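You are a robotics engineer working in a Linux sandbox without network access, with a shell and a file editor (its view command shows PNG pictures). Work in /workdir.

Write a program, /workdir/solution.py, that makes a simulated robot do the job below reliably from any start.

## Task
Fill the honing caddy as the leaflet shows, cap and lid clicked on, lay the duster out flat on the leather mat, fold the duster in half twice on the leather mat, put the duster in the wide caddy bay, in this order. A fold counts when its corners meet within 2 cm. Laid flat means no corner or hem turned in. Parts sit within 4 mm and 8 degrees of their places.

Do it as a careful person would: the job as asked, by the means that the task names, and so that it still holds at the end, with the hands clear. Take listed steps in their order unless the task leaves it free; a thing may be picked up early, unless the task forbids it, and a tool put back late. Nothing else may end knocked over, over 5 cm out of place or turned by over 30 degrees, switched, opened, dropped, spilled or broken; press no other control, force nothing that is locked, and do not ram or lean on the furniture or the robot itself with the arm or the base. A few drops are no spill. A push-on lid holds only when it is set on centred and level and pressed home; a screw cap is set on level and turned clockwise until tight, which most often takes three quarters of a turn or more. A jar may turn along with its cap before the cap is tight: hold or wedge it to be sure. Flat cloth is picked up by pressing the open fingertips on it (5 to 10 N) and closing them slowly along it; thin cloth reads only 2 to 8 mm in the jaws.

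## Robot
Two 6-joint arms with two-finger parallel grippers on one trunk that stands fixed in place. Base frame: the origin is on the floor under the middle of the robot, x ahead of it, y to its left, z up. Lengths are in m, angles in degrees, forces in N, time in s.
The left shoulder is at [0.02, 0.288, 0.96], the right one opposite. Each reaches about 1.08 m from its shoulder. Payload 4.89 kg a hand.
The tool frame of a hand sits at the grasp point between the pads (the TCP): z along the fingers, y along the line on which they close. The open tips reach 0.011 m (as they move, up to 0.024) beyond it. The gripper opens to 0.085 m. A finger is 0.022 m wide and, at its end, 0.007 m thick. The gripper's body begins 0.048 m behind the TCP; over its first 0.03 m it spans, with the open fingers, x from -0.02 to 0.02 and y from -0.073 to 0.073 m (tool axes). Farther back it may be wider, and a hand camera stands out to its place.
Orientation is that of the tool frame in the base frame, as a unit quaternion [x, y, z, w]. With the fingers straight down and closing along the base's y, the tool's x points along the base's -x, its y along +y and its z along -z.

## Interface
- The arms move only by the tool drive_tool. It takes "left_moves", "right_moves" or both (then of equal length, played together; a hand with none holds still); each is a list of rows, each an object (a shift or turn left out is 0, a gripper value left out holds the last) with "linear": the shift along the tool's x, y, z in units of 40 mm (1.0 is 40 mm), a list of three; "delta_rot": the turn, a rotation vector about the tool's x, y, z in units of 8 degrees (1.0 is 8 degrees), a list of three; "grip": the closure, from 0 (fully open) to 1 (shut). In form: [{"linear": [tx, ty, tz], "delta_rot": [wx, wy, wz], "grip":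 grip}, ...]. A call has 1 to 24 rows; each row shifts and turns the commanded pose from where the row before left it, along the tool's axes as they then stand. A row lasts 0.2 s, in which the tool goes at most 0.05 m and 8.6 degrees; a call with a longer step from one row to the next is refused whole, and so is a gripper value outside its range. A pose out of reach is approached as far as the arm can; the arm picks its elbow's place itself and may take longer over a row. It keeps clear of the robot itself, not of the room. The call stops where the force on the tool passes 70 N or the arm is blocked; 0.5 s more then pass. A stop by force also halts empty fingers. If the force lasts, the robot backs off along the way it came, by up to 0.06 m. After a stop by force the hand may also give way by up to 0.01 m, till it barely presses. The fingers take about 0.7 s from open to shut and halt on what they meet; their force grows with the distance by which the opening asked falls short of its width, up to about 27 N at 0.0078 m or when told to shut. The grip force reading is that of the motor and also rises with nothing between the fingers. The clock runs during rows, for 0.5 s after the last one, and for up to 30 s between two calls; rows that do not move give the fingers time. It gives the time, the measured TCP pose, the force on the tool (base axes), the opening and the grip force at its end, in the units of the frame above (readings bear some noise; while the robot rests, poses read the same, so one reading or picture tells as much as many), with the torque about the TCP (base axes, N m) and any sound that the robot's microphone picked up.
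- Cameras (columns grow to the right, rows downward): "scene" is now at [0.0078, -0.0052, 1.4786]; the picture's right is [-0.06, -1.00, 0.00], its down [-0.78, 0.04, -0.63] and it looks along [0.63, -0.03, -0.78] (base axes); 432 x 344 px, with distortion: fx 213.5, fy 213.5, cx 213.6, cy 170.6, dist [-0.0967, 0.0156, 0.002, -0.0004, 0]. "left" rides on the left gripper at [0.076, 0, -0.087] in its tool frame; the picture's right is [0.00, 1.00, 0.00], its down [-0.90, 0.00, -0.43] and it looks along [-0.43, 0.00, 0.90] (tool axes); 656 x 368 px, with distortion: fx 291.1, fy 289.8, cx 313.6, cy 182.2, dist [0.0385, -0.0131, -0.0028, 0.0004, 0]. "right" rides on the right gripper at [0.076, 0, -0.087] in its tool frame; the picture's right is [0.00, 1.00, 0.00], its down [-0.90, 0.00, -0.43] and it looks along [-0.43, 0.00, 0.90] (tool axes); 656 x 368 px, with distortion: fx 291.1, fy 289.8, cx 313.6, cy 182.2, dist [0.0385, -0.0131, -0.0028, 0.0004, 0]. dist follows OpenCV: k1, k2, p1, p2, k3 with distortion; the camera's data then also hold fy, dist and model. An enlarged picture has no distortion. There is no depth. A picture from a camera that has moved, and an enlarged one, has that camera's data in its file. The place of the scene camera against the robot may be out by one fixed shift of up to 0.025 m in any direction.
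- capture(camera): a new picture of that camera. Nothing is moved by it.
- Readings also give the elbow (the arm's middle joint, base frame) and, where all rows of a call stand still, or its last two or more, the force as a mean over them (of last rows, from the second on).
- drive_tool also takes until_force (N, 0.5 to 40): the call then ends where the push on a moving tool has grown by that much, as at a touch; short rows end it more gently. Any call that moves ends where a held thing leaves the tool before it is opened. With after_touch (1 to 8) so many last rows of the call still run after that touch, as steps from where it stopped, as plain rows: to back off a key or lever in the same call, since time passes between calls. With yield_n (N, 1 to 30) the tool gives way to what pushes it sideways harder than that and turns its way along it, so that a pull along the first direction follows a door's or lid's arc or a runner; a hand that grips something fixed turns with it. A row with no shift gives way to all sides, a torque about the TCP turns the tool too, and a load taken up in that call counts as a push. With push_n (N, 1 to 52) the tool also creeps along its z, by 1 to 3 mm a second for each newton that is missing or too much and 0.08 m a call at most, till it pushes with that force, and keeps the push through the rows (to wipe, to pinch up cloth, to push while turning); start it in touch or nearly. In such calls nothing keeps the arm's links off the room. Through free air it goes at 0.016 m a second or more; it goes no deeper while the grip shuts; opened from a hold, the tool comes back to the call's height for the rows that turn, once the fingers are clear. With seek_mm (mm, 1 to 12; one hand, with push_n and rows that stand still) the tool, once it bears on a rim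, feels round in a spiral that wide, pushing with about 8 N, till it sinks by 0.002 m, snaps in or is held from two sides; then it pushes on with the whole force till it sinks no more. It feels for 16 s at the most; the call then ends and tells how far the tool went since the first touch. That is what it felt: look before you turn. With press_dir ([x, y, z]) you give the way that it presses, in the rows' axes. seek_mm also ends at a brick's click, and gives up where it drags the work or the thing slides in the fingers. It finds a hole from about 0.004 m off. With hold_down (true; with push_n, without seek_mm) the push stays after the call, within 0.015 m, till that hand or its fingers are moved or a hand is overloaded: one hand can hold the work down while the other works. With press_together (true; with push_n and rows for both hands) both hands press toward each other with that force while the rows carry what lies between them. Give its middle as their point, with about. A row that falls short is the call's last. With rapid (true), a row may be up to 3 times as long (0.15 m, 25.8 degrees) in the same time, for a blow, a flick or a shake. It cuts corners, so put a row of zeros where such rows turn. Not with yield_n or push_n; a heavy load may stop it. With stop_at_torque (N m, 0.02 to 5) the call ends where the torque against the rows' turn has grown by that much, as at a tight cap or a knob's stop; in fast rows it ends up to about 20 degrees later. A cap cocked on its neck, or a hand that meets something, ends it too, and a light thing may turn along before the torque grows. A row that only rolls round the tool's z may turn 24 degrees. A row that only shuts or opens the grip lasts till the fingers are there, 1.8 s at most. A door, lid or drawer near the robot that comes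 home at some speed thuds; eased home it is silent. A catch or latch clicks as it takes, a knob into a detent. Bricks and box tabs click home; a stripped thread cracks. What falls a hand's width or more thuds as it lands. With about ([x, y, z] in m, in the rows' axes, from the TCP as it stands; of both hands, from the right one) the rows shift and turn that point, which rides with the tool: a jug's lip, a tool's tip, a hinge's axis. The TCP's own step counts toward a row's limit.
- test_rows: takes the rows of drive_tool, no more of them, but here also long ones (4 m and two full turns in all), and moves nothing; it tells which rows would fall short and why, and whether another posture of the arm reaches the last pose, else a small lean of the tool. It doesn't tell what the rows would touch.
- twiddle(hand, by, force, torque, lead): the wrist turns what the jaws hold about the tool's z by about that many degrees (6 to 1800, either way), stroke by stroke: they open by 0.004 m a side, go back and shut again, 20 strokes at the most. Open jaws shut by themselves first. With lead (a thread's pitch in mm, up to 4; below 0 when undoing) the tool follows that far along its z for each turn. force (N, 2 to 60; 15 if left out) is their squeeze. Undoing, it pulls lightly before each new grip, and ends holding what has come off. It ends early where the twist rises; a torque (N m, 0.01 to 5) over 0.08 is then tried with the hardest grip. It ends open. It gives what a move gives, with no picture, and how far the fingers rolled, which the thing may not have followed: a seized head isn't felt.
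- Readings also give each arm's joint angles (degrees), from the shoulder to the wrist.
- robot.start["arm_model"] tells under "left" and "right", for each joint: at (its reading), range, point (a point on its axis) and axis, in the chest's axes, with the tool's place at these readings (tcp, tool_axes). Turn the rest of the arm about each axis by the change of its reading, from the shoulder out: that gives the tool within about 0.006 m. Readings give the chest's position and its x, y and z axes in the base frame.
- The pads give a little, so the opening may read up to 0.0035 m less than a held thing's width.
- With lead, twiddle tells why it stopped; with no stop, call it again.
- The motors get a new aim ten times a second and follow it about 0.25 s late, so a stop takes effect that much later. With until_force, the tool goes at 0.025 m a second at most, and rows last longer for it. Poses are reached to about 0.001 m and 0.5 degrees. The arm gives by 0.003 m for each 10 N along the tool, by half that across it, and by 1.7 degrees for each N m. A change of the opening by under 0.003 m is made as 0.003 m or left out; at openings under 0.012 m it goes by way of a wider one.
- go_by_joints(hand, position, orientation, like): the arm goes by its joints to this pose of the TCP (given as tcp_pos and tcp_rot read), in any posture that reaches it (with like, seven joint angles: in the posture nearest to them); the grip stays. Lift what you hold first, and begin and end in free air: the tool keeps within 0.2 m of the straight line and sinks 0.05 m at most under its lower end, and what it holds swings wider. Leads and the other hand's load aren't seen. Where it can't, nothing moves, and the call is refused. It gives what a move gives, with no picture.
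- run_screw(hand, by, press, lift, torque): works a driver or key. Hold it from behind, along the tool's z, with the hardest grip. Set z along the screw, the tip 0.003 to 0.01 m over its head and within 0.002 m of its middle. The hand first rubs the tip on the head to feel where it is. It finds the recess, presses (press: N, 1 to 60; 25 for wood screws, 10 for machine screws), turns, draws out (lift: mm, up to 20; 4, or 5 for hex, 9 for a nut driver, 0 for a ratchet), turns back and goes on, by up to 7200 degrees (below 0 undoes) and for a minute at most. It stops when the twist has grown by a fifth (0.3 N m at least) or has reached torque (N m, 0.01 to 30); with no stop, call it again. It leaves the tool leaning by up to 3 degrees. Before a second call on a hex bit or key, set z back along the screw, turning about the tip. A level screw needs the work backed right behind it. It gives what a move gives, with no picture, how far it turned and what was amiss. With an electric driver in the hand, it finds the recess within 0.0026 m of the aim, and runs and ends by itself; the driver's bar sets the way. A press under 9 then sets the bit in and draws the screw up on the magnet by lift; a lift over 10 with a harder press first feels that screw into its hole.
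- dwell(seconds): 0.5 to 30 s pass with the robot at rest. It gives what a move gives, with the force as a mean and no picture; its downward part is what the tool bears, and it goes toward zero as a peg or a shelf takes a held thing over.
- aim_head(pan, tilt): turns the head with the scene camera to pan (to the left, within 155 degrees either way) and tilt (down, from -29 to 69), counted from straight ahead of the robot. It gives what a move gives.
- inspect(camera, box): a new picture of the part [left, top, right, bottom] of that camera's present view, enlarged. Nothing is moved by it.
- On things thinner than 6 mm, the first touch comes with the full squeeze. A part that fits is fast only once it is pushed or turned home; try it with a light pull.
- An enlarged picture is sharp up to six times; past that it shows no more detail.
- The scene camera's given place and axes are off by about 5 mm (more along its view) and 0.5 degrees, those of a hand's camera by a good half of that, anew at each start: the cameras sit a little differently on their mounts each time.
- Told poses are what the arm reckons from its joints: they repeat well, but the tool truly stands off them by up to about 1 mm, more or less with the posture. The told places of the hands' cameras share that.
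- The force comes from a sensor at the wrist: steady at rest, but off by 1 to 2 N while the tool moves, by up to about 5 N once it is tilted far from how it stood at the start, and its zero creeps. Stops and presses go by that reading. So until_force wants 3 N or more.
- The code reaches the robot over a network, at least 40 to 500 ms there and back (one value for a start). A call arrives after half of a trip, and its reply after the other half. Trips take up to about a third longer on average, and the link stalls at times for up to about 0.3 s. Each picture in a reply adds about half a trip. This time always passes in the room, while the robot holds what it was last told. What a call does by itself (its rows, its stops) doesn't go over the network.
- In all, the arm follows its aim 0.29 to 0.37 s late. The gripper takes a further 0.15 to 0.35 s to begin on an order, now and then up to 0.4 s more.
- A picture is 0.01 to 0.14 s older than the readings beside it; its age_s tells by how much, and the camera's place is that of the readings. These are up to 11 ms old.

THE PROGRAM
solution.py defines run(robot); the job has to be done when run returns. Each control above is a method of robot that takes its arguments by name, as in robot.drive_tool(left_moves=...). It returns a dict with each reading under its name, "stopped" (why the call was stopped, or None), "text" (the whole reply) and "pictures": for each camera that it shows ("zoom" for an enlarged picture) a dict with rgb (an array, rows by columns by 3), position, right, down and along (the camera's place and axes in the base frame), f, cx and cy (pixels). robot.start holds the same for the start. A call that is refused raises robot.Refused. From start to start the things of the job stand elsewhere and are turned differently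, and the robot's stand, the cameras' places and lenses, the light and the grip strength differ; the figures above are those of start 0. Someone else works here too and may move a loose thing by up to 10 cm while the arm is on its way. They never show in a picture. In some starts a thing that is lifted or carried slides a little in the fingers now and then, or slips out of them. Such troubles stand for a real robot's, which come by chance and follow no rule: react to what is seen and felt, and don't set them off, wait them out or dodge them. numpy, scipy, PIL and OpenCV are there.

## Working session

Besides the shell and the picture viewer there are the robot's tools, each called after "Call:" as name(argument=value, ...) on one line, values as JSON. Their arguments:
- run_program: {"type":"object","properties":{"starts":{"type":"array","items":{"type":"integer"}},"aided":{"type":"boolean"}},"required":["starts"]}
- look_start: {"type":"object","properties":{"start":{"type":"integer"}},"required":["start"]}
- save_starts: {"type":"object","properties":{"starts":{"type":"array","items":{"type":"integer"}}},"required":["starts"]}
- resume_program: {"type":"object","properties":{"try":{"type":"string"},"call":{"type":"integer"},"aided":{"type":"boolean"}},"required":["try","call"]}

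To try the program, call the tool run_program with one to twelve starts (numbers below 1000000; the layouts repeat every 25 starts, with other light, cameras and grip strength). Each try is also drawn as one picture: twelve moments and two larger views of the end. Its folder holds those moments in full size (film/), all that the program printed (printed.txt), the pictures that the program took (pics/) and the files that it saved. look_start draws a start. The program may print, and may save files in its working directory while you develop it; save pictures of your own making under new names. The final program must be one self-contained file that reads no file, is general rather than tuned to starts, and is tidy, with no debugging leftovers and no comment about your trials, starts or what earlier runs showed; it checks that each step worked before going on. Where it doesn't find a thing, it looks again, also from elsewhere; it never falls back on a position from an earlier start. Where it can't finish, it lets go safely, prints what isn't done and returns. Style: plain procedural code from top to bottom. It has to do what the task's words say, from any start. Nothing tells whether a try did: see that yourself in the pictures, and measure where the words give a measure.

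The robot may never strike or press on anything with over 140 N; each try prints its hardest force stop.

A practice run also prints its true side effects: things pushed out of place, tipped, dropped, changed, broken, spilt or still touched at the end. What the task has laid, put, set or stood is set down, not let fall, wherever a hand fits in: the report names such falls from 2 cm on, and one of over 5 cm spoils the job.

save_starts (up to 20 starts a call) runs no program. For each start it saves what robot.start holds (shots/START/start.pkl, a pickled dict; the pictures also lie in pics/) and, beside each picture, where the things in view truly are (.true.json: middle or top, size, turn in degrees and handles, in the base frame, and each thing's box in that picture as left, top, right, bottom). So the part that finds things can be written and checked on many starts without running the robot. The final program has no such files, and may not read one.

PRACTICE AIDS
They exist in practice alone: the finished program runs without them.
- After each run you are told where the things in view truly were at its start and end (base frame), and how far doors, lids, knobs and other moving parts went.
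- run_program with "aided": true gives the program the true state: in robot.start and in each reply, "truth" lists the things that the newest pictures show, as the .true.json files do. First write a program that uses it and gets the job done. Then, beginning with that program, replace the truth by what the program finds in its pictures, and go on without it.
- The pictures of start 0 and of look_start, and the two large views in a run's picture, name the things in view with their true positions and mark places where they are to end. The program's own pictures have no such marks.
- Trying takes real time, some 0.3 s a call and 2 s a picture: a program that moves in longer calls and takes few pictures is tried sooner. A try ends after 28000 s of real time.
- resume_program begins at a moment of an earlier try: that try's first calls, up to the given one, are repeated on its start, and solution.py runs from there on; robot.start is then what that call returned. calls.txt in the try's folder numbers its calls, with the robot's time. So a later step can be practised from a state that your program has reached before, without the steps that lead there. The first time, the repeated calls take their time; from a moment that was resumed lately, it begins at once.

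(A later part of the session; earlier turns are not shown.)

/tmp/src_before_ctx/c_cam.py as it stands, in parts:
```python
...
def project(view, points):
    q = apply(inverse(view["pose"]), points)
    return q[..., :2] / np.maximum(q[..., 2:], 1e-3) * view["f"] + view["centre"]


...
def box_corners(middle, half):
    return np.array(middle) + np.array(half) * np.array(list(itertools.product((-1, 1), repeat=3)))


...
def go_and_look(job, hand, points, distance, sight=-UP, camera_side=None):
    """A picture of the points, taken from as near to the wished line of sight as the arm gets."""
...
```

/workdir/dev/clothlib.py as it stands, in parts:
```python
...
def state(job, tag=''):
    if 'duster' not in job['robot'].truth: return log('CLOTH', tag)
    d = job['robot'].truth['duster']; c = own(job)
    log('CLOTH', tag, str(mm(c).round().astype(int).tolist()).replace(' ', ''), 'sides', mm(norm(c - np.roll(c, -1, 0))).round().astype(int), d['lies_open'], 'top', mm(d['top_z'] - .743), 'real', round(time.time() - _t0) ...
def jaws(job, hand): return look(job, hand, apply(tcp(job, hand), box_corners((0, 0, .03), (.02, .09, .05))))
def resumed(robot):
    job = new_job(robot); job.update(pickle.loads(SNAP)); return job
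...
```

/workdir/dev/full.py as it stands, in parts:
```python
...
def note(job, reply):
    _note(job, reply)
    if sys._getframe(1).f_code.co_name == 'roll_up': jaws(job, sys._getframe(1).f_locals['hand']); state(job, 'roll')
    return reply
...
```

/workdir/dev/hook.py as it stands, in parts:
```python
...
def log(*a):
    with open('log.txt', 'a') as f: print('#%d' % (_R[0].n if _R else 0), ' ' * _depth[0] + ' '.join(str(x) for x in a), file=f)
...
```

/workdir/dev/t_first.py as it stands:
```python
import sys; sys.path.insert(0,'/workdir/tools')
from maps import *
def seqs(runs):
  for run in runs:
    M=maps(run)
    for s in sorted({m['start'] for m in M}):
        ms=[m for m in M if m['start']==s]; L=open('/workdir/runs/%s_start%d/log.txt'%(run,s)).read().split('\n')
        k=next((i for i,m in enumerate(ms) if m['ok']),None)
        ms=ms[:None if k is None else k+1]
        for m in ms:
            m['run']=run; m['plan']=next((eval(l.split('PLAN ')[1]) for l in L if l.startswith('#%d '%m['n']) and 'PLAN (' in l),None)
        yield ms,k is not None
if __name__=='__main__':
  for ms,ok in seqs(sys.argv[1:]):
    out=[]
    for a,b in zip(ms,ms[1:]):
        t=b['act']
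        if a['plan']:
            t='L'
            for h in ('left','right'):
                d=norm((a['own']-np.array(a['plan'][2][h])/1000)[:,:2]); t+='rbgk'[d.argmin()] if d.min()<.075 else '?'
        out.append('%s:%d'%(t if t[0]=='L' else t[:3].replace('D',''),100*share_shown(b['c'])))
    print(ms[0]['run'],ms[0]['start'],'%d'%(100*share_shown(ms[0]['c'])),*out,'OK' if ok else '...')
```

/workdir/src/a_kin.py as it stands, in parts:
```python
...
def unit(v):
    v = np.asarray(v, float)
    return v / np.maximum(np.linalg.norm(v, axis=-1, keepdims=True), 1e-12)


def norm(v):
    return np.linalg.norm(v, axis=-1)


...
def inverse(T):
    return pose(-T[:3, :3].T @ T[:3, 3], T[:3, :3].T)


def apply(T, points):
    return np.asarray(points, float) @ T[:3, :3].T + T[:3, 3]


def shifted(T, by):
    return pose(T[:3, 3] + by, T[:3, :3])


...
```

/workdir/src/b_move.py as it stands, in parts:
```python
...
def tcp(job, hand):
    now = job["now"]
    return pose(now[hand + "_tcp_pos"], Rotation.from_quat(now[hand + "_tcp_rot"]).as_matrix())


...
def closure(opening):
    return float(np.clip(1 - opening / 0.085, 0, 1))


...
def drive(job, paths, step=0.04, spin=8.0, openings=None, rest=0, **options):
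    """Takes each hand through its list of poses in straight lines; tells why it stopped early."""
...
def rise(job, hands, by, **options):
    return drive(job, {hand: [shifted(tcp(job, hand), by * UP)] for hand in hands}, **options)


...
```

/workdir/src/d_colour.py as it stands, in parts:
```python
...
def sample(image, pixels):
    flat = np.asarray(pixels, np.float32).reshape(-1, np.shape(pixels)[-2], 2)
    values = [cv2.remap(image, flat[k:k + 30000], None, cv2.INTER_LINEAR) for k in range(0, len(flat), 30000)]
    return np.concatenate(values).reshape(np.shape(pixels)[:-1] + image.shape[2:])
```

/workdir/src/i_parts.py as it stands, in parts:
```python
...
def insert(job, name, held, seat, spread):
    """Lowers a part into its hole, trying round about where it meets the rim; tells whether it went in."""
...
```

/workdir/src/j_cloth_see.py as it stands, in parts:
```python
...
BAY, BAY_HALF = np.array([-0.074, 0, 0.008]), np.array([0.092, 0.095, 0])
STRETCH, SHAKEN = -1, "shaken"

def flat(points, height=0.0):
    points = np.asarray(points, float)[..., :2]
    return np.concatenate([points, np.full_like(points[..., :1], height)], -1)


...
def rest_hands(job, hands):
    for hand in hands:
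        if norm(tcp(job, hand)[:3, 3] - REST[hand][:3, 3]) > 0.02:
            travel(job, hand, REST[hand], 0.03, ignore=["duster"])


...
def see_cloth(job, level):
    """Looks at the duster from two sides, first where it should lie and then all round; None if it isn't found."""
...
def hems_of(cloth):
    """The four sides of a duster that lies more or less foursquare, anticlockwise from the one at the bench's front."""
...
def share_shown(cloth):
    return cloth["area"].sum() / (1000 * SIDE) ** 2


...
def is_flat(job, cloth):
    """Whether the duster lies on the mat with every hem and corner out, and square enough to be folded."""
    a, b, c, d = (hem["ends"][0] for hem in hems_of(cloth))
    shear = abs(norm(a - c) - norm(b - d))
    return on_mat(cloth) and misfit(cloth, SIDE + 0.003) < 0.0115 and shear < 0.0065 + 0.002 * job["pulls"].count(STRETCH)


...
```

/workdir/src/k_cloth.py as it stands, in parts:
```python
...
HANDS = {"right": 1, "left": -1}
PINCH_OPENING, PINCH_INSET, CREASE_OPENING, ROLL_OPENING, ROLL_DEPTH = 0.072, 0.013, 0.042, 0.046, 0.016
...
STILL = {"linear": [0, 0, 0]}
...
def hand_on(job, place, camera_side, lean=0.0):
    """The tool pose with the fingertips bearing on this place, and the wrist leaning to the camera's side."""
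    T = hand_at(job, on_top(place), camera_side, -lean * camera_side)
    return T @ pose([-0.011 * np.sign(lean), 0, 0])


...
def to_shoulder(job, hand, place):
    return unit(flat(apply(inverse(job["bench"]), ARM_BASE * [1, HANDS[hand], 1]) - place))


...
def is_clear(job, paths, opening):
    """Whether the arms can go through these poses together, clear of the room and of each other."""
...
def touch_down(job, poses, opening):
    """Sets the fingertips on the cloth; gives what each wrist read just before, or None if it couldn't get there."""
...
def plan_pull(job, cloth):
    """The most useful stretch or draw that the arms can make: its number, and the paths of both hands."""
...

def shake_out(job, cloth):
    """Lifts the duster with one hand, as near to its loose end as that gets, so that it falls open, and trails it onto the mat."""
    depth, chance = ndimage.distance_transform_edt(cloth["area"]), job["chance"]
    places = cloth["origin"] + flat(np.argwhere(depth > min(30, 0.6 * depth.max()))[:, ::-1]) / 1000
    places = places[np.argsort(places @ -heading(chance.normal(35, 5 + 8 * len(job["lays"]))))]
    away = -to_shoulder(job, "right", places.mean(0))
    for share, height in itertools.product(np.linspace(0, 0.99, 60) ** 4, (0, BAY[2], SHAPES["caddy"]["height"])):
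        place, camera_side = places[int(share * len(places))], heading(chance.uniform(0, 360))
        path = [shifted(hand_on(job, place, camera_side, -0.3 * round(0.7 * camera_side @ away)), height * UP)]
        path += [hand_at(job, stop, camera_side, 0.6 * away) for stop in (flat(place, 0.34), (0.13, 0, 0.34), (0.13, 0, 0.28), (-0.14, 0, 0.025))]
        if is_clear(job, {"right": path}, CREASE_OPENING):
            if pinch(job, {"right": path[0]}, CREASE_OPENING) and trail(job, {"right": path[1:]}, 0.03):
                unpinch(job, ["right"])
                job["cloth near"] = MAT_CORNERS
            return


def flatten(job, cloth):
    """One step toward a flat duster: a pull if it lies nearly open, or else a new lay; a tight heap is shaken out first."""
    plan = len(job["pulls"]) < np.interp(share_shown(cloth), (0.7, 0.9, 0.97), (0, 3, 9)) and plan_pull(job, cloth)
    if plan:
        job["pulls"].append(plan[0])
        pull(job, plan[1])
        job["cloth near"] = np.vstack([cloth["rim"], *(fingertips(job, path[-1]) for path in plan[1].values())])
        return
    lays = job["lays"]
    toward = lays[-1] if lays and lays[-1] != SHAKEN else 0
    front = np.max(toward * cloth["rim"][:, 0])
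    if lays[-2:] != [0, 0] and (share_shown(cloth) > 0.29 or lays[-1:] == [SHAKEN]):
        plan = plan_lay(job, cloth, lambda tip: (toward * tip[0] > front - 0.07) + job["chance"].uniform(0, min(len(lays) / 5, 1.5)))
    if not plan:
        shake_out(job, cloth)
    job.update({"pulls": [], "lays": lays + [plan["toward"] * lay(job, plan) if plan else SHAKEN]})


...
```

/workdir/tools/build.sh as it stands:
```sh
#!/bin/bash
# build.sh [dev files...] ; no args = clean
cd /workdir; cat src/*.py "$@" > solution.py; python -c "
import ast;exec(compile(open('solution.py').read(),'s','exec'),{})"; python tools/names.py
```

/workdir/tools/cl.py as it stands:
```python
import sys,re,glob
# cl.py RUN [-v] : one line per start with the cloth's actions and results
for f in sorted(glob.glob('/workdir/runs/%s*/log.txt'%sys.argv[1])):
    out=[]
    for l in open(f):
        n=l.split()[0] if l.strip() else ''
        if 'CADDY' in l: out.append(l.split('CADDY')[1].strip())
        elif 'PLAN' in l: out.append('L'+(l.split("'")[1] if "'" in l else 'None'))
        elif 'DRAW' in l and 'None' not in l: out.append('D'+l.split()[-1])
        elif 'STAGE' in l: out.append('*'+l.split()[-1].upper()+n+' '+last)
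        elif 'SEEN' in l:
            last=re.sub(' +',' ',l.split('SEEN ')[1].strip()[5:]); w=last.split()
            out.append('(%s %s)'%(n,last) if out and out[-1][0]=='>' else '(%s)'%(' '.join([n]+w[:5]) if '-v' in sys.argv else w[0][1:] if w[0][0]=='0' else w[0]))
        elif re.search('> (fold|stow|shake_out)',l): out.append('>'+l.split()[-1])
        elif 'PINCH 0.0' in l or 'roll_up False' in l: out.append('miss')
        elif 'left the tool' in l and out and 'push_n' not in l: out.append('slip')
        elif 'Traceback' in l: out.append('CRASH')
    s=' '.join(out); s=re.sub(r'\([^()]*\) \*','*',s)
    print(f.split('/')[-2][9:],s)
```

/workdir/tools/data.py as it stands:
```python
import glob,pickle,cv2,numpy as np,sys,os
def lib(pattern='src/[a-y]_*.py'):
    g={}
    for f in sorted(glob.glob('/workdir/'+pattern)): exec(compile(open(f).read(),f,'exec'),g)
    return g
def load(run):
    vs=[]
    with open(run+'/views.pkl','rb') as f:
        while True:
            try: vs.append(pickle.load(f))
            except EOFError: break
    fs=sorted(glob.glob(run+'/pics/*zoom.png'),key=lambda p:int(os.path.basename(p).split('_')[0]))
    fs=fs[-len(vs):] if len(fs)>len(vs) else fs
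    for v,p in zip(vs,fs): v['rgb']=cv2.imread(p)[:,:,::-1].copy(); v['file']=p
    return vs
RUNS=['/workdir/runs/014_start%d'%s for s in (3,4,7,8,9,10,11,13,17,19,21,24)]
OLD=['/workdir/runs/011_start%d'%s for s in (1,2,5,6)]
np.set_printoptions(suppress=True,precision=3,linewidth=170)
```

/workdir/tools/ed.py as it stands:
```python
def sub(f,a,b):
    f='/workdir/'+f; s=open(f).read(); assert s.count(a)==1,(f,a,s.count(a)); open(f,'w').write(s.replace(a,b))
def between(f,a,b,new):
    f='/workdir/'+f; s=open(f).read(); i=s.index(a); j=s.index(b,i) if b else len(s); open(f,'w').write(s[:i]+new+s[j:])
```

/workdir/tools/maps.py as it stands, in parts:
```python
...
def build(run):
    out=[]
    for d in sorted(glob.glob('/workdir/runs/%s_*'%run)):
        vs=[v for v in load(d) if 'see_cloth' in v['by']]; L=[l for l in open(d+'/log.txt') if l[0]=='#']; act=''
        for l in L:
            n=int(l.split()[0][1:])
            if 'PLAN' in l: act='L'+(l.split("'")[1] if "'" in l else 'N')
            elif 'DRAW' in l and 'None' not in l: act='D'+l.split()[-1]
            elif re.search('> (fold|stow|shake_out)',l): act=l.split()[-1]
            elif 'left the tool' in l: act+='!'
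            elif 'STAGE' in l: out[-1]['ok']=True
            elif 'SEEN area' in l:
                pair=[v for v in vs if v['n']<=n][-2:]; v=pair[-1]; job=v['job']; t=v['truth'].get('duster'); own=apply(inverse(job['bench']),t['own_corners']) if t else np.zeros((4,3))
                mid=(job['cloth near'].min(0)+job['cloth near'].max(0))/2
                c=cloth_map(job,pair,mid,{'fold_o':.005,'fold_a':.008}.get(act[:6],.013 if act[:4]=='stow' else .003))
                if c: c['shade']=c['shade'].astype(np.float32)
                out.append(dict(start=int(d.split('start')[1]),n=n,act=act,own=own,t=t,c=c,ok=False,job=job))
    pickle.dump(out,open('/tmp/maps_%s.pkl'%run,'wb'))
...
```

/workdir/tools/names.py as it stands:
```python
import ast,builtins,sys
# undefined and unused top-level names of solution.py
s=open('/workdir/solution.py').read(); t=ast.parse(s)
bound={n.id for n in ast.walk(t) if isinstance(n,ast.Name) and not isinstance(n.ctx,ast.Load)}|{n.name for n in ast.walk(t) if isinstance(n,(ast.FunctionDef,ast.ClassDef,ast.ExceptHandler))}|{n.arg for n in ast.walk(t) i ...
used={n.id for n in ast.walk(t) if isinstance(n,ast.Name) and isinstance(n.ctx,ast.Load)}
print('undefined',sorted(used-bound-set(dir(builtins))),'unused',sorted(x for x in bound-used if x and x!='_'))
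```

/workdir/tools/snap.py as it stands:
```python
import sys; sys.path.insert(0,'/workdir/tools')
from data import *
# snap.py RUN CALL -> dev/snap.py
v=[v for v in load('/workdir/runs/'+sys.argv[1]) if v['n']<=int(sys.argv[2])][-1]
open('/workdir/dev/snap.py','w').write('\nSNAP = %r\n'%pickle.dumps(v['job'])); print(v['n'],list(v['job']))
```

```bash
cd /workdir && cat src/b_move.py; python3 tools/cl.py 059 2>&1 | cut -c1-220 | head -120
```

```text
# ---------------------------------------------------------------- moving

def note(job, reply):
    job["now"] = reply
    job["heard"].append(reply["text"].lower())
    return reply


def tcp(job, hand):
    now = job["now"]
    return pose(now[hand + "_tcp_pos"], Rotation.from_quat(now[hand + "_tcp_rot"]).as_matrix())


def gap(job, hand):
    return job["now"][hand + "_finger_gap"]


def force(job, hand):
    return np.array(job["now"][hand + "_contact_force"])


def closure(opening):
    return float(np.clip(1 - opening / 0.085, 0, 1))


def row_between(A, B):
    return {"linear": (A[:3, :3].T @ (B[:3, 3] - A[:3, 3]) / 0.04).tolist(),
            "delta_rot": (turn_between(A, B) / 8).tolist()}


def drive(job, paths, step=0.04, spin=8.0, openings=None, rest=0, **options):
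    """Takes each hand through its list of poses in straight lines; tells why it stopped early."""
    last = {hand: tcp(job, hand) for hand in paths}
    rows = {hand: [] for hand in paths}
    for goals in zip(*paths.values()):
        goals = dict(zip(paths, goals))
        count = int(max(1, *(np.ceil(max(norm(T[:3, 3] - last[hand][:3, 3]) / step,
                                         norm(turn_between(last[hand], T)) / spin))
                             for hand, T in goals.items())))
        for hand, T in goals.items():
            stops = [blend(last[hand], T, k / count) for k in range(count + 1)]
            rows[hand] += [row_between(A, B) for A, B in zip(stops, stops[1:])]
        last = goals
    for hand in paths:
        rows[hand] += [{"linear": [0, 0, 0]} for _ in range(rest)]
        if openings and hand in openings:
            rows[hand][0]["grip"] = closure(openings[hand])
    for first in range(0, len(rows[hand]), 24):
        moves = {hand + "_moves": rows[hand][first:first + 24] for hand in paths}
        reply = note(job, job["robot"].drive_tool(**moves, **options))
        if reply["stopped"]:
            return reply["stopped"]
    return None


def rise(job, hands, by, **options):
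    return drive(job, {hand: [shifted(tcp(job, hand), by * UP)] for hand in hands}, **options)


def grip(job, hand, opening):
    note(job, job["robot"].drive_tool(**{hand + "_moves": [{"grip": closure(opening)}, {"linear": [0, 0, 0]}]}))
    return gap(job, hand)


def joints_of(job, hand):
    return np.delete(np.array(job["now"][hand + "_joint angles"], float), 2)


def other(hand):
    return "left" if hand == "right" else "right"


def arm_balls(hand, joints, opening):
    T, links = place_arm(hand, joints)
    return np.vstack([links, moved_balls(T, gripper_balls(round(opening, 3)))])


def sweep(stops):
    """Joint angles in small steps through a list of postures."""
    legs = [np.linspace(a, b, 2 + int(np.max(np.abs(b - a) / [2.5, 2.5, 5, 6, 6, 8])))[1:] for a, b in zip(stops, stops[1:])]
    return np.vstack(legs)


def find_route(job, hand, goal, opening, solids, load=None):
    """Tool poses that lead to the goal clear of the room, the things and the other arm, or None."""
    here, there = joints_of(job, hand), solve_arm(hand, goal, spare=0)
    if there is None:
        return None
    mate = arm_balls(other(hand), joints_of(job, other(hand)), gap(job, other(hand)))
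    mate = mate[mate[:, 3] > 0.005]

    def room(joints):
        balls = arm_balls(hand, joints, opening)
        if load is not None:
            balls = np.vstack([balls, moved_balls(place_arm(hand, joints)[0], load)])
        return min(distance_to(solids, balls), distance_between(balls[::2], mate) - 0.01)

    lifts = np.multiply.outer(sorted(itertools.product((0, 3, 7, 13, 21), repeat=2), key=sum), [0, -1.3, 0.6, -0.7, 0, 0])
    swerves = np.random.default_rng(0).normal(0, (8, 8, 10, 15, 10, 25), (80, 2, 6)) * np.linspace(0.2, 1.5, 80)[:, None, None]
    ends = min(room(here), room(there))
    best, best_path = min(0.002, ends - 0.002), None
    for first, last in lifts if load is not None else [*lifts, *swerves + np.outer((0.2, -0.2), there - here)]:
        path = sweep([here, here + first, there + last, there])
        if np.any(path < JOINT_LOW - 3) or np.any(path > JOINT_HIGH + 3):
            continue
        least = np.inf
        for joints in path[np.argsort(np.arange(len(path)) % 4, kind="stable")]:
            least = min(least, room(joints))
            if least <= best:
                break
        if least > best:
            best, best_path = least, path
        if best > min(0.02, ends - 0.002) and best_path is not None:
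            break
    if best_path is None:
        return None
    return [place_arm(hand, joints)[0] for joints in best_path[:-1]] + [goal]


def thinned(start, path, step, spin):
    """The path redrawn as poses that lie one full row apart."""
    path = [start] + path
    lengths = [max(norm(B[:3, 3] - A[:3, 3]) / step, norm(turn_between(A, B)) / spin, 1e-6) for A, B in zip(path, path[1:])]
    marks = np.concatenate([[0], np.cumsum(lengths)])
    places = np.interp(np.linspace(0, marks[-1], int(marks[-1]) + 2)[1:-1], marks, np.arange(len(path)))
    return [blend(path[int(k)], path[int(k) + 1], k % 1) for k in places] + [path[-1]]


def travel(job, hand, goal, opening=None, load=None, ignore=(), rest=1):
    """Takes a hand through free air to the goal; tells whether it got there."""
    width = gap(job, hand) if opening is None else opening
    path = find_route(job, hand, goal, width, obstacles(job, ignore), load)
    if path is None:
        return False
    pace = 1.0 if load is not None else 1.8
    path = thinned(tcp(job, hand), path, 0.046 * pace, 8.0 * pace)
    drive(job, {hand: path}, step=0.049 * pace, spin=8.5 * pace, rest=rest, rapid=pace > 1,
          openings=None if opening is None else {hand: opening})
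    return norm(tcp(job, hand)[:3, 3] - goal[:3, 3]) < 0.008 and norm(turn_between(tcp(job, hand), goal)) < 4
151 True real 785 (.49) L-1 (.75) D+u81 (.92) D+v55 (.99) D-u41 *FLAT#338 1.01 242/5 242/6 248/5 246/8 XY [243 243 242 247 345 345] 3D 345 >fold_once *ONCE#357 0.51 120/5 246/6 124/3 244/3 XY [246 2 246 1 245 247] 3D 246
152 True real 634 (.31) L-1 (.39) L+1 (.41) L-1 (.30) L+1 (.46) L-1 (.63)
163 True real 708 (.35) L-1 (.28) >shake_out (#273 0.35 74/8 162/49 163/58 240/78 XY [ 68 140 125 89 76 131] 3D 139) L+1 (.51) L+1 (.49) L-1 (.54)
164 True real 630 (.31) L+1 (.54) L-1 (.60) L+1 (.73) L-1 (.93) D+u84 (1.00) D-u35 *FLAT#356 1.01 243/4 245/4 243/7 247/2 XY [245 245 244 243 344 346] 3D 346 >fold_once *ONCE#378 0.51 120/4 251/5 121/6 245/5 XY [ 2 245 3
165 True real 645 (.44) L+1 (.64) L-1 (.80) L-1 (.79) L+1 (.69) L+1 (.58)
166 True real 594 (.38) L+1 (.69) L-1 (.88) L-1 (.91) D+u62 (1.01) D+v11 (1.02) D-u33 *FLAT#313 1.02 244/4 248/3 244/3 246/5 XY [245 243 245 246 349 344] 3D 348 >fold_once *ONCE#331 0.49 110/2 249/7 126/3 245/7 XY [ 5 24
167 True real 723 (.43) L-1 (.83) D+v104 (.93) D+u46 (1.01) DS303:7 *FLAT#349 1.02 245/3 245/3 246/3 244/5 XY [246 247 243 246 349 345] 3D 349 >fold_once *ONCE#369 0.51 123/3 247/4 122/6 246/5 XY [246 3 245 1 246 245] 3D
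168 True real 636 (.37) L+1 (.49) L+1 (.78) D-u131 (.99) D+u85 (1.00) D-u38 *FLAT#310 1.01 247/3 242/3 245/9 246/9 XY [236 235 242 245 343 334] 3D 343 >fold_once *ONCE#328 0.51 122/4 249/8 122/5 241/5 XY [245 1 246 1 245
169 True real 581 (.45) L+1 (.67) L-1 (.85) D+u75 (1.02) D-u41 *FLAT#281 1.02 244/6 246/4 247/4 247/6 XY [241 242 245 245 346 342] 3D 345 >fold_once *ONCE#303 0.51 122/3 249/6 122/4 247/5 XY [ 6 243 4 245 249 240] 3D 248
170 True real 728 (.41) L-1 (.80) D+u79 (1.01) D-u35 *FLAT#293 1.01 240/3 243/4 246/3 247/6 XY [245 241 244 248 348 343] 3D 348 >fold_once *ONCE#314 0.51 122/3 251/7 124/3 242/4 XY [245 4 245 4 250 241] 3D 249 >fold_agai
171 True real 742 (.35) L-1 (.35) L+1 (.65) L-1 (.82) D+u78 (1.01) D+v37 (1.01) D-u51 (1.02) D+v27 (1.00) D-u52 (.98) D+u46 (.99) D-u55 (.99) D+u57 (1.01) D-v39 (1.01)
174 True real 734 (.36) L-1 (.68) L+1 (.81) D-u158 (1.00) D+u47 (1.03) D+v10 (1.02) DS298:6 *FLAT#371 1.03 248/4 246/3 245/6 249/5 XY [245 244 247 243 346 347] 3D 346 >fold_once *ONCE#389 0.51 123/3 247/5 120/11 248/8 XY
```

```bash
cd /workdir && cat > dev/x1.py <<'EOF'
def peek(job, tip, tag, low=True):
    rest_hands(job, ['left'])
    go_and_look(job, 'right', apply(job['bench'], box_corners(flat(tip, .008), (.035, .035, .005))), .17, job['bench'][:3, :3] @ (.9, .3, -1)); state(job, tag)
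def arch(job, hand, tip, inward, inset, drag):
    if not touch_down(job, {hand: hand_on(job, tip + inset * inward, -inward)}, CREASE_OPENING): return
    step = {"linear": (0.1 * job["bench"][:3, :3] @ inward @ tcp(job, hand)[:3, :3]).tolist()}
    for tag, rows in (('closed', [STILL] * 2 + [{"grip": closure(w)} for w in (.035, .028, .021, .015)] + [STILL]), ('dragged', [step] * drag), ('opened', [{"grip": closure(w)} for w in (.021, .028, .035, .042, .05)] + [STILL])):
        note(job, job["robot"].drive_tool(**{hand + "_moves": rows}, push_n=6)); jaws(job, hand); state(job, tag)
    rise(job, [hand], .06, step=.02)
def experiment(robot):
    job = resumed(robot)
    tip = np.array([-.0983, .140, 0]); inward = unit(np.array([.02, .011, 0]) - tip)
    rest_hands(job, ['right'])
    arch(job, 'left', tip, inward, .032, 6)
    peek(job, tip + .02 * inward, 'arched')
    for _ in range(3):
        cloth = see_cloth(job, .003)
        if is_flat(job, cloth): return log('FLAT')
        flatten(job, cloth)
    see_cloth(job, .003)
EOF
tools/build.sh dev/hook.py dev/clothlib.py dev/snap.py dev/x1.py; python3 - <<'EOF'
import pickle,re
s=open('/workdir/dev/snap.py').read()
d={}
exec(s,d)
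j=pickle.loads(d['SNAP']); print(j['pulls'], j['lays'])
EOF
```

```text
undefined [] unused ['U', 'V', '__getattr__', '__init__', 'experiment', 'see']
[2] [-1, 1]
```

Call:
resume_program(try="057_start132", call=123, aided=true)

```text
start 132: the program ran to its end; ended at 331 s after 58 calls; force stops 0; side effects: none; picture: runs/061_start132/film.png
truly, at the start (base frame, m): honing caddy middle [0.82, -0.248, 0.755], turned -45.0 degrees; coarse bench stone middle [0.715, -0.364, 0.761], turned 139.0 degrees; coarse slip stone middle [0.827, -0.453, 0.746], turned 0.0 degrees; medium bench stone middle [0.625, -0.253, 0.761], turned -45.0 degrees; medium slip stone middle [0.675, -0.413, 0.746], turned 0.0 degrees; fine bench stone middle [1.03, -0.47, 0.761], turned -110.0 degrees; fine slip stone middle [0.581, -0.275, 0.746], turned -135.0 degrees; brass wire brush middle [0.964, -0.428, 0.746], turned -114.0 degrees; honing oil bottle middle [0.928, -0.566, 0.79], turned 1.0 degrees; polishing paste pot middle [1.078, -0.358, 0.764], turned 71.0 degrees; nozzle cap middle [0.489, -0.133, 0.754], turned 66.0 degrees; paste pot lid middle [0.564, -0.153, 0.746], turned -6.0 degrees; duster middle [0.391, -0.041, 0.755], its own corners [[0.502, -0.069, 0.749], [0.451, -0.095, 0.743], [0.271, -0.013, 0.741], [0.428, 0.066, 0.741]], 42% lying open; leather mat top [0.651, 0.092, 0.743], turned -45.0 degrees; wide caddy bay top [0.768, -0.196, 0.748], turned -45.0 degrees
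truly, at the end (base frame, m): honing caddy middle [0.82, -0.248, 0.755], turned -45.0 degrees; coarse bench stone middle [0.715, -0.364, 0.761], turned 139.0 degrees; coarse slip stone middle [0.827, -0.453, 0.746], turned 0.0 degrees; medium bench stone middle [0.625, -0.253, 0.761], turned -45.0 degrees; fine bench stone middle [1.03, -0.47, 0.761], turned -110.0 degrees; brass wire brush middle [0.964, -0.428, 0.746], turned -114.0 degrees; polishing paste pot middle [1.078, -0.358, 0.764], turned 71.0 degrees; nozzle cap middle [0.489, -0.133, 0.754], turned 66.0 degrees; paste pot lid middle [0.564, -0.153, 0.746], turned -6.0 degrees; duster middle [0.606, 0.063, 0.744], its own corners [[0.781, 0.067, 0.744], [0.609, -0.108, 0.744], [0.434, 0.059, 0.741], [0.607, 0.233, 0.744]], 99% lying open; leather mat top [0.651, 0.092, 0.743], turned -45.0 degrees; wide caddy bay top [0.768, -0.196, 0.748], turned -45.0 degrees
calls 54 real 263 cpu 3
```

```bash
cd /workdir && grep -v '^#[0-9]* *\. ' runs/061*/log.txt | cut -c1-200; ls runs/061*/pics | grep png | head -40; cat tools/pic.py
```

```text
#6 CLOTH closed [[140,135,4],[130,-112,4],[-108,-98,6],[-84,122,2]] sides [248 239 222 225] 0.94 top 11.0 real 42
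#8 CLOTH dragged [[140,135,4],[130,-112,4],[-108,-98,6],[-70,108,2]] sides [248 239 209 212] 0.9 top 23.0 real 55
#10 CLOTH opened [[140,135,4],[130,-112,4],[-108,-98,6],[-69,106,4]] sides [248 239 208 211] 0.9 top 23.0 real 68
#14 CLOTH arched [[140,135,4],[130,-112,4],[-108,-98,4],[-69,106,4]] sides [248 239 208 211] 0.9 top 23.0 real 83
#18 CLOTH seen [[140,135,4],[130,-112,4],[-108,-98,4],[-69,106,4]] sides [248 239 208 211] 0.9 top 23.0 real 93
#18 SEEN area 0.93 249/11 253/4 214/11 231/16 XY [248 239 208 211 341 295] 3D 341
#18 DRAW +u26
#30 CLOTH seen [[165,130,2],[158,-112,4],[-83,-105,4],[-68,111,4]] sides [242 241 217 233] 0.95 top 15.0 real 148
#30 SEEN area 0.96 246/7 249/26 219/9 236/13 XY [242 241 217 233 342 317] 3D 342
#30 DRAW -u73
#42 CLOTH seen [[109,128,4],[104,-117,4],[-137,-118,6],[-123,113,2]] sides [245 241 232 233] 1.0 top 10.0 real 206
#42 SEEN area 1.01 245/2 243/4 244/19 246/8 XY [245 241 232 233 348 324] 3D 348
#42 DRAW -v65
#54 CLOTH seen [[108,77,4],[110,-168,4],[-132,-174,0],[-133,72,4]] sides [245 242 245 240] 0.99 top 7.0 real 263
#54 SEEN area 1.01 247/6 243/3 241/6 244/9 XY [245 242 245 240 347 341] 3D 347
152_zoom.png
154_scene.png
155_left.png
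156_right.png
162_zoom.png
165_zoom.png
167_zoom.png
171_zoom.png
173_zoom.png
176_zoom.png
187_zoom.png
189_zoom.png
200_zoom.png
202_zoom.png
213_zoom.png
215_zoom.png
import sys; sys.path.insert(0,'/workdir/tools')
from data import *
# pic.py cols height run sel... ; sel = call number or name of the calling function
os.system("rm -f /workdir/pics/m1.png"); ims=[]; c,H=int(sys.argv[1]),int(sys.argv[2]); W=H*16//9+2
for a in sys.argv[3:]:
    if a[0]=='0' and '_' in a or 'start' in a: vs=load('/workdir/runs/'+a); run=a; continue
    for v in vs:
        if str(v['n']) in a.split(',') or set(a.split(','))&set(v['by']) or a=='all':
            im=v['rgb'][:,:,::-1]; im=cv2.resize(im,(int(im.shape[1]*H/im.shape[0]),H),interpolation=cv2.INTER_AREA); im=np.pad(im,((0,0),(0,W-im.shape[1]),(0,0)))
            cv2.putText(im,'%s #%d'%(run[4:],v['n']),(3,13),0,.45,(255,255,255),1); ims.append(im)
while len(ims)%c: ims.append(0*ims[0])
cv2.imwrite('/workdir/pics/m1.png',np.vstack([np.hstack(ims[k:k+c]) for k in range(0,len(ims),c)]))
```

```bash
cd /workdir && python3 tools/pic.py 4 220 061_start132 6,8,10,14,18,30,42,54
```

```text
(no output)
```

View /workdir/pics/m1.png

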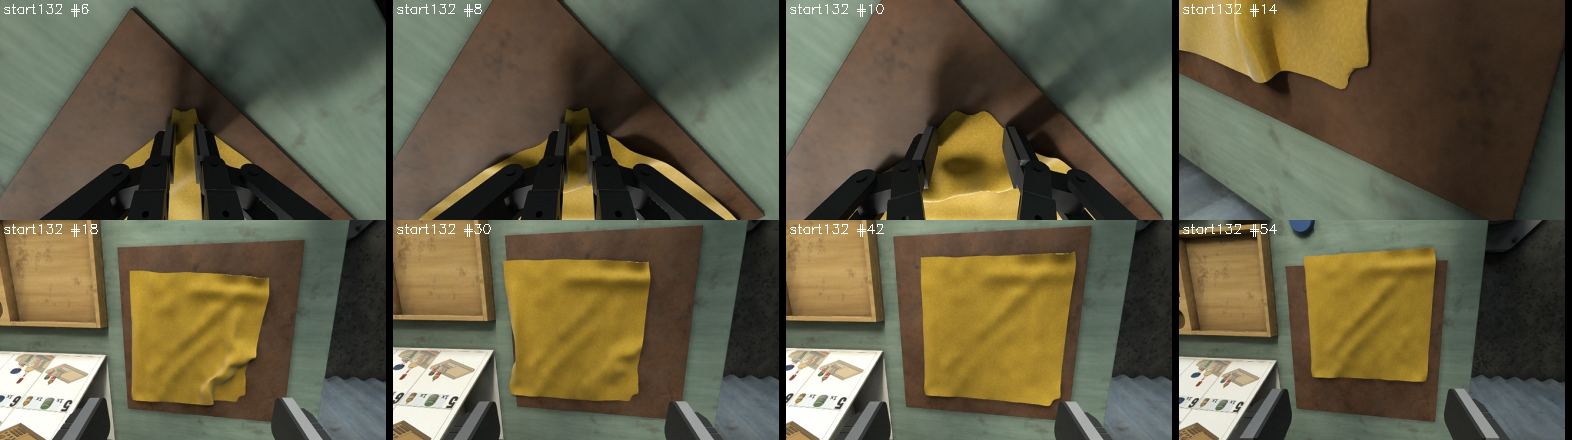

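```bash
cd /workdir && cat > dev/t_ear2.py <<'EOF'
import re,glob,numpy as np,sys
for f in sorted(glob.glob('runs/0[56]*/log.txt')):
    seq=[]
    for l in open(f):
        m=re.match(r'#(\d+) +CLOTH seen (\[\[.*?\]\])',l)
        if m: seq.append(['S',int(m[1]),np.array(eval(m[2])),None])
        m=re.match(r'#(\d+) +SEEN area ([\d.]+) (.*?) XY',l)
        if m and seq: seq[-1][3]=(float(m[2]),m[3])
        m=re.match(r'#(\d+) +DRAW (\S+)',l)
        if m and m[2]!='None': seq.append(['D',m[2]])
        if re.match(r'#\d+ +> lay',l): seq.append(['D','LAY'])
    out=[]
    def ears(s):
        if not s[3] or s[3][0]<.93: return None
        c=s[2][:,:2].astype(float); L=np.linalg.norm(c-np.roll(c,-1,0),axis=1); r=[]
        for k in range(4):
            d=np.linalg.norm(c[k]-c[k-2]); o=np.linalg.norm(c[k-1]-c[k-3])
            if L[k]<237 and L[k-1]<237 and L[k-2]>239 and L[k-3]>239 and d<333 and o>338:
                m=c[k]-c.mean(0); r.append('%d(%su%sv,z%d,%d)'%(k,'+-'[m[0]<0],'+-'[m[1]<0],s[2][k,2],346-d))
        return r
    for a,b,c in zip(seq,seq[1:],seq[2:]):
        if a[0]=='S' and b[0]=='D' and c[0]=='S' and ears(a):
            cc=c[2][:,:2]; k=int(ears(a)[0][0])
            out.append('#%d %s %s->%d'%(a[1],ears(a)[0],b[1],346-np.linalg.norm(cc[k]-cc[k-2])))
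    if out: print(f[5:-8],' | '.join(out))
EOF
python3 dev/t_ear2.py 2>&1 | cut -c1-600
```

```text
Traceback (most recent call last):
  File "/workdir/dev/t_ear2.py", line 22, in <module>
    if a[0]=='S' and b[0]=='D' and c[0]=='S' and ears(a):
                                                 ~~~~^^^
  File "/workdir/dev/t_ear2.py", line 19, in ears
    m=c[k]-c.mean(0); r.append('%d(%su%sv,z%d,%d)'%(k,'+-'[m[0]<0],'+-'[m[1]<0],s[2][k,2],346-d))
                                                      ~~~~^^^^^^^^
TypeError: string indices must be integers, not 'numpy.bool'
```

```bash
cd /workdir && sed -i "s/\[m\[0\]<0\]/[int(m[0]<0)]/; s/\[m\[1\]<0\]/[int(m[1]<0)]/" dev/t_ear2.py && python3 dev/t_ear2.py 2>&1 | cut -c1-700
```

```text
050_start62 #413 0(+u-v,z4,15) -u58->3 | #533 1(-u+v,z4,16) -v56->4
050_start66 #302 2(-u-v,z1,28) +u104->8
050_start67 #369 1(-u-v,z4,33) +v33->11
050_start68 #464 0(-u-v,z20,17) -v27->10
050_start69 #365 1(+u-v,z3,24) +v4->24 | #377 1(+u-v,z3,24) -v12->24 | #389 1(+u-v,z3,24) LAY->15
050_start70 #822 1(+u+v,z19,39) +v26->33
050_start72 #961 1(-u-v,z13,15) +v35->14 | #973 1(-u-v,z12,14) -v10->12
050_start77 #308 1(-u-v,z13,44) +v75->28
051_start74 #367 3(-u+v,z27,57) -v79->22 | #518 0(+u+v,z28,33) -u43->32 | #530 0(+u+v,z29,32) LAY->63
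051_start75 #421 0(-u-v,z14,13) -u44->3
051_start79 #295 3(+u-v,z4,20) -u102->2
051_start80 #463 1(-u+v,z12,31) -v99->33 | #475 1(-u+v,z4,33) LAY->13
051_start85 #366 2(+u+v,z3,74) -u65->41 | #378 2(+u+v,z3,41) LAY->223
056_start110 #131 1(-u-v,z4,24) +v35->24 | #179 1(-u-v,z4,18) +u20->9 | #344 1(-u-v,z1,15) +u72->1
057_start127 #127 1(-u+v,z26,13) -v42->14 | #151 1(-u+v,z26,15) +u15->13 | #163 1(-u+v,z27,13) LAY->46 | #213 1(+u+v,z14,25) -v13->24 | #225 1(+u+v,z15,24) -u42->25 | #237 1(+u+v,z15,25) +u49->27 | #249 1(+u+v,z15,27) -u50->24 | #261 1(+u+v,z14,24) -v64->24 | #273 1(+u+v,z15,24) LAY->101 | #312 1(+u+v,z21,40) -v82->40 | #324 1(+u+v,z21,40) LAY->115 | #362 1(+u-v,z4,39) +v62->5
057_start129 #96 0(-u-v,z2,50) +v102->28 | #108 0(-u-v,z3,28) -v31->29 | #120 0(-u-v,z3,29) +u39->12
057_start132 #73 2(-u-v,z4,38) S282:17->32 | #135 3(-u+v,z4,23) +u22->28 | #171 3(-u+v,z4,28) +v67->22 | #183 3(-u+v,z4,22) -v65->24 | #195 3(-u+v,z4,24) +u40->23 | #207 3(-u+v,z4,23) -u35->20 | #219 3(-u+v,z4,20) LAY->46 | #245 3(-u+v,z2,46) +u64->10
058_start123 #136 2(-u-v,z4,13) S295:11->-1
058_start128 #88 2(+u+v,z2,29) -v61->0
059_start171 #378 3(+u-v,z14,17) +v37->16 | #390 3(+u-v,z14,16) -u51->18 | #402 3(+u-v,z14,18) +v27->19 | #414 3(+u-v,z14,19) -u52->20 | #426 3(+u-v,z14,20) +u46->19 | #438 3(+u-v,z14,19) -u55->18 | #450 3(+u-v,z14,18) +u57->19 | #462 3(+u-v,z14,19) -v39->19
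061_start132 #30 3(-u+v,z4,28) -u73->22 | #42 3(-u+v,z2,22) -v65->4
```

```bash
cd /workdir && cat tools/data.py | head -40 && cat dev/t_ear.py
```

```text
import glob,pickle,cv2,numpy as np,sys,os
def lib(pattern='src/[a-y]_*.py'):
    g={}
    for f in sorted(glob.glob('/workdir/'+pattern)): exec(compile(open(f).read(),f,'exec'),g)
    return g
def load(run):
    vs=[]
    with open(run+'/views.pkl','rb') as f:
        while True:
            try: vs.append(pickle.load(f))
            except EOFError: break
    fs=sorted(glob.glob(run+'/pics/*zoom.png'),key=lambda p:int(os.path.basename(p).split('_')[0]))
    fs=fs[-len(vs):] if len(fs)>len(vs) else fs
    for v,p in zip(vs,fs): v['rgb']=cv2.imread(p)[:,:,::-1].copy(); v['file']=p
    return vs
RUNS=['/workdir/runs/014_start%d'%s for s in (3,4,7,8,9,10,11,13,17,19,21,24)]
OLD=['/workdir/runs/011_start%d'%s for s in (1,2,5,6)]
np.set_printoptions(suppress=True,precision=3,linewidth=170)
import sys; sys.path.insert(0,'/workdir/dev')
from t_first import *
ims=[]; px=130; R=.04; cols=12
for ms,ok in seqs(['051','056','057','058','059']):
    hi=[m for m in ms if share_shown(m['c'])>.955 and not m['ok'] and max(h['fault'] for h in hems_of(m['c']))>.0115]
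    if len(hi)<4: continue
    V=load('/workdir/runs/%s_start%d'%(ms[0]['run'],ms[0]['start'])); row=[]
    for m in hi[:cols]:
        v=[v for v in V if v['n']<=m['n']][-1]; c=m['c']; H=hems_of(c)
        k=np.argmax([norm(h['corners'][0]-h['ends'][0])+.5*min(h['fault'],H[i-1]['fault']) for i,h in enumerate(H)]); mid=H[k]['corners'][0]+.025*unit(c['rim'].mean(0)-H[k]['corners'][0])
        g=np.linspace(-R,R,px); grid=mid+flat(np.dstack(np.meshgrid(g,-g)))
        im=sample(v['rgb'].astype(np.float32),project(v,apply(m['job']['bench'],grid))); im=np.ascontiguousarray(np.clip(im*205/np.percentile(im[...,0],90),0,255).astype(np.uint8)[:,:,::-1])
        P=lambda p:tuple((((p-mid)[:2]*[1,-1]/R/2+.5)*px).astype(int))
        j=norm(m['own']-mid).argmin(); cv2.circle(im,P(m['own'][j]),2,[(0,0,255),(255,0,0),(0,160,0),(0,0,0)][j],-1)
        cv2.putText(im,'%d %s c%d'%(m['start'],m['act'],k),(2,10),0,.36,(255,255,255),1); cv2.putText(im,'z%d f%d'%(m['own'][j][2]*1000,1000*max(h['fault'] for h in H)),(2,px-3),0,.36,(255,255,255),1); row.append(im)
    ims+=row+[0*row[0]]*(cols-len(row))
sheet(ims,cols)
```

```bash
cd /workdir && cat > dev/t_ear3.py <<'EOF'
import sys; sys.path.insert(0,'/workdir/tools')
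from data import *
globals().update(lib())
ims=[]; px=250; R=.035
for run,ns,k in (('059_start171',(378,414,450),3),('057_start127',(127,213,249),1),('050_start72',(961,),1),('051_start74',(518,),0),('050_start69',(377,),1),('056_start110',(131,),1),('051_start80',(463,475),1)):
    V=load('/workdir/runs/'+run)
    for n in ns:
        v=[v for v in V if v['n']<=n][-1]; B=v['job']['bench']
        c=apply(inverse(B),v['truth']['duster']['own_corners']); mid=flat(c[k],.004)
        g=np.linspace(-R,R,px); grid=mid+flat(np.dstack(np.meshgrid(g,-g)))
        im=sample(v['rgb'].astype(np.float32),project(v,apply(B,grid))); im=np.ascontiguousarray(np.clip(im*215/np.percentile(im[...,0],95),0,255).astype(np.uint8)[:,:,::-1])
        cv2.circle(im,(px//2,px//2),2,(0,0,255),-1); cv2.putText(im,'%s #%d z%d'%(run[9:],n,c[k,2]*1000),(2,12),0,.45,(255,255,255),1); ims.append(im)
cv2.imwrite('pics/m1.png',np.vstack([np.hstack(ims[k:k+6]) for k in (0,6)]))
EOF
python3 dev/t_ear3.py
```

```text
(no output)
```

View /workdir/pics/m1.png

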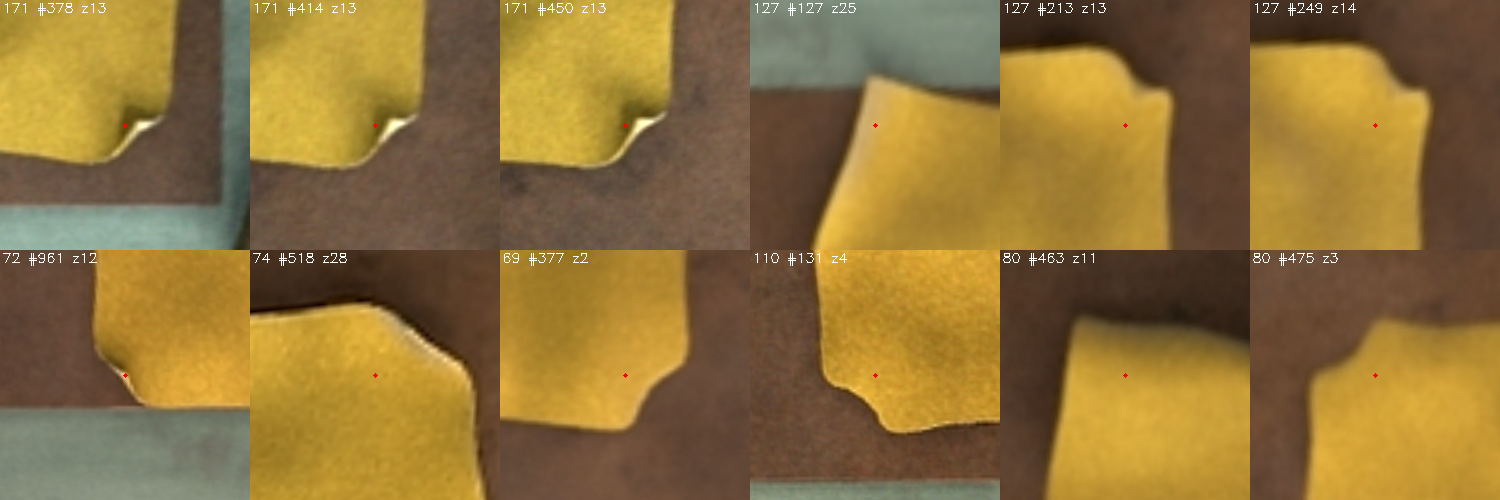

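```bash
cd /workdir && python3 - <<'EOF'
import sys; sys.path.insert(0,'tools')
from ed import sub
sub('src/j_cloth_see.py','STRETCH, SHAKEN = -1, "shaken"','STRETCH, STROKE, SHAKEN = -1, "stroke", "shaken"')
sub('src/k_cloth.py','''def shake_out(job, cloth):''','''def stroke_corner(job, cloth):
    """Skims outward over a corner whose tip is turned in, to turn it back; tells whether there was such a corner in reach."""
    hem = max(hems_of(cloth), key=lambda hem: norm(hem["corners"][0] - hem["ends"][0]))
    tip, lack = hem["corners"][0], norm(hem["corners"][0] - hem["ends"][0])
    outward = unit(tip - cloth["rim"].mean(0))
    if share_shown(cloth) < 0.97 or not 0.011 < lack < 0.035:
        return False
    stops = [(0, 0.002), (0.008, 0.002), (0.008 + lack, 0.005), (0.02 + 1.4 * lack, 0.001), (0.03 + 1.4 * lack, 0.001)]
    shifts = [job["bench"][:3, :3] @ flat(far * outward, height) for far, height in stops]
    for lean, hand in itertools.product((0.15, 0.45, 0.8), HANDS):
        start = hand_on(job, tip - (0.02 + 1.4 * lack) * outward, to_shoulder(job, hand, tip), lean)
        if is_clear(job, {hand: [start, shifted(start, shifts[-1])]}, 0.0) and touch_down(job, {hand: start}, 0.0):
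            drive(job, {hand: [shifted(tcp(job, hand), shift) for shift in shifts]}, step=0.005, rest=1)
            rise(job, [hand], 0.06, step=0.02)
            return True
    return False


def shake_out(job, cloth):''')
sub('src/k_cloth.py','''    plan = len(job["pulls"]) < np.interp(share_shown(cloth), (0.7, 0.9, 0.97), (0, 3, 9)) and plan_pull(job, cloth)
''','''    if job["pulls"] and STROKE not in job["pulls"][-4:] and stroke_corner(job, cloth):
        job["pulls"].append(STROKE)
        return
    plan = len(job["pulls"]) < np.interp(share_shown(cloth), (0.7, 0.9, 0.97), (0, 3, 10)) and plan_pull(job, cloth)
''')
EOF
cat tools/snap.py; cat dev/t_first.py | head -50; cat > dev/t_lack.py <<'EOF'
import sys; sys.path.insert(0,'/workdir/dev')
from t_first import *
for ms,ok in seqs(['056','057','058','059']):
    out=[]
    for m in ms:
        c=m['c']
        if share_shown(c)<.97: continue
        H=hems_of(c); l=[norm(h['corners'][0]-h['ends'][0]) for h in H]; k=np.argmax(l); j=norm(m['own']-H[k]['corners'][0]).argmin()
        out.append('%d/t%d/z%d%s'%(1000*l[k],1000*norm((m['own'][j]-H[k]['corners'][0])[:2]),1000*m['own'][j][2],'*' if m['ok'] else ''))
    print(ms[0]['start'],*out)
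EOF
python3 dev/t_lack.py 2>&1 | tail -60
```

```text
import sys; sys.path.insert(0,'/workdir/tools')
from data import *
# snap.py RUN CALL -> dev/snap.py
v=[v for v in load('/workdir/runs/'+sys.argv[1]) if v['n']<=int(sys.argv[2])][-1]
open('/workdir/dev/snap.py','w').write('\nSNAP = %r\n'%pickle.dumps(v['job'])); print(v['n'],list(v['job']))
import sys; sys.path.insert(0,'/workdir/tools')
from maps import *
def seqs(runs):
  for run in runs:
    M=maps(run)
    for s in sorted({m['start'] for m in M}):
        ms=[m for m in M if m['start']==s]; L=open('/workdir/runs/%s_start%d/log.txt'%(run,s)).read().split('\n')
        k=next((i for i,m in enumerate(ms) if m['ok']),None)
        ms=ms[:None if k is None else k+1]
        for m in ms:
            m['run']=run; m['plan']=next((eval(l.split('PLAN ')[1]) for l in L if l.startswith('#%d '%m['n']) and 'PLAN (' in l),None)
        yield ms,k is not None
if __name__=='__main__':
  for ms,ok in seqs(sys.argv[1:]):
    out=[]
    for a,b in zip(ms,ms[1:]):
        t=b['act']
        if a['plan']:
            t='L'
            for h in ('left','right'):
                d=norm((a['own']-np.array(a['plan'][2][h])/1000)[:,:2]); t+='rbgk'[d.argmin()] if d.min()<.075 else '?'
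        out.append('%s:%d'%(t if t[0]=='L' else t[:3].replace('D',''),100*share_shown(b['c'])))
    print(ms[0]['run'],ms[0]['start'],'%d'%(100*share_shown(ms[0]['c'])),*out,'OK' if ok else '...')
110 15/t19/z4 11/t17/z4 13/t18/z4 8/t9/z4 13/t19/z4 7/t7/z4 10/t11/z4 8/t9/z4*
111 5/t5/z8 3/t3/z4 3/t3/z6*
112
113
114 6/t3/z0 5/t4/z3*
115
116 5/t4/z4*
117 5/t4/z4 4/t6/z4*
118
119 8/t8/z3 6/t7/z3*
120 4/t3/z2*
121
122 6/t3/z0 4/t2/z3*
123 11/t7/z3 6/t4/z3*
125 6/t6/z6*
126 21/t20/z4 12/t12/z4 7/t6/z4 6/t6/z4*
127 15/t16/z25 16/t17/z25 16/t15/z25 16/t17/z26 12/t24/z14 12/t24/z13 11/t24/z14 11/t24/z14 14/t27/z14 13/t25/z13 13/t26/z14 21/t34/z20 20/t42/z20 24/t36/z3 11/t10/z3 3/t0/z3 3/t1/z3 4/t2/z3 4/t2/z3*
128 7/t6/z2*
129 13/t21/z3 14/t24/z3 9/t9/z3 8/t6/z3*
130 7/t6/z3 3/t3/z3 20/t27/z3 5/t2/z3 1/t1/z3*
131 8/t4/z0 5/t5/z0 2/t1/z3*
132 11/t26/z3 19/t23/z3 16/t22/z3 15/t23/z3 21/t23/z3 16/t22/z3 17/t22/z3 16/t21/z3 17/t21/z3 17/t20/z3 8/t10/z3 11/t12/z3 10/t10/z3*
133 9/t7/z0 7/t7/z3*
102 6/t2/z6
122 6/t3/z0 12/t18/z3 4/t2/z3 7/t7/z3*
123 11/t13/z3 7/t6/z3 4/t4/z3
125 8/t9/z4 5/t5/z4 6/t6/z4*
128 25/t31/z2 7/t6/z0 4/t5/z2 5/t1/z8*
129 6/t3/z1 4/t2/z0 4/t5/z3*
130 10/t11/z1 11/t7/z1 9/t8/z4*
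133 11/t11/z3 11/t11/z3 6/t6/z3 6/t5/z5 4/t3/z4*
134 5/t5/z0 2/t1/z3*
135
136 8/t6/z9*
137 7/t10/z12 5/t6/z9*
151 17/t13/z3 5/t5/z3*
152
163
164 7/t6/z3 6/t5/z3*
165
166 4/t1/z2 3/t1/z3 2/t1/z3*
167 4/t4/z3 3/t3/z3*
168 9/t12/z10 12/t14/z13 9/t15/z13*
169 5/t4/z4 5/t5/z4*
170 4/t3/z8 1/t1/z5*
171 15/t16/z13 15/t16/z13 15/t15/z13 14/t16/z13 13/t16/z13 13/t16/z13 15/t16/z13 12/t15/z13 15/t16/z14
174 5/t5/z3 4/t1/z4 3/t2/z4 5/t2/z4*
```

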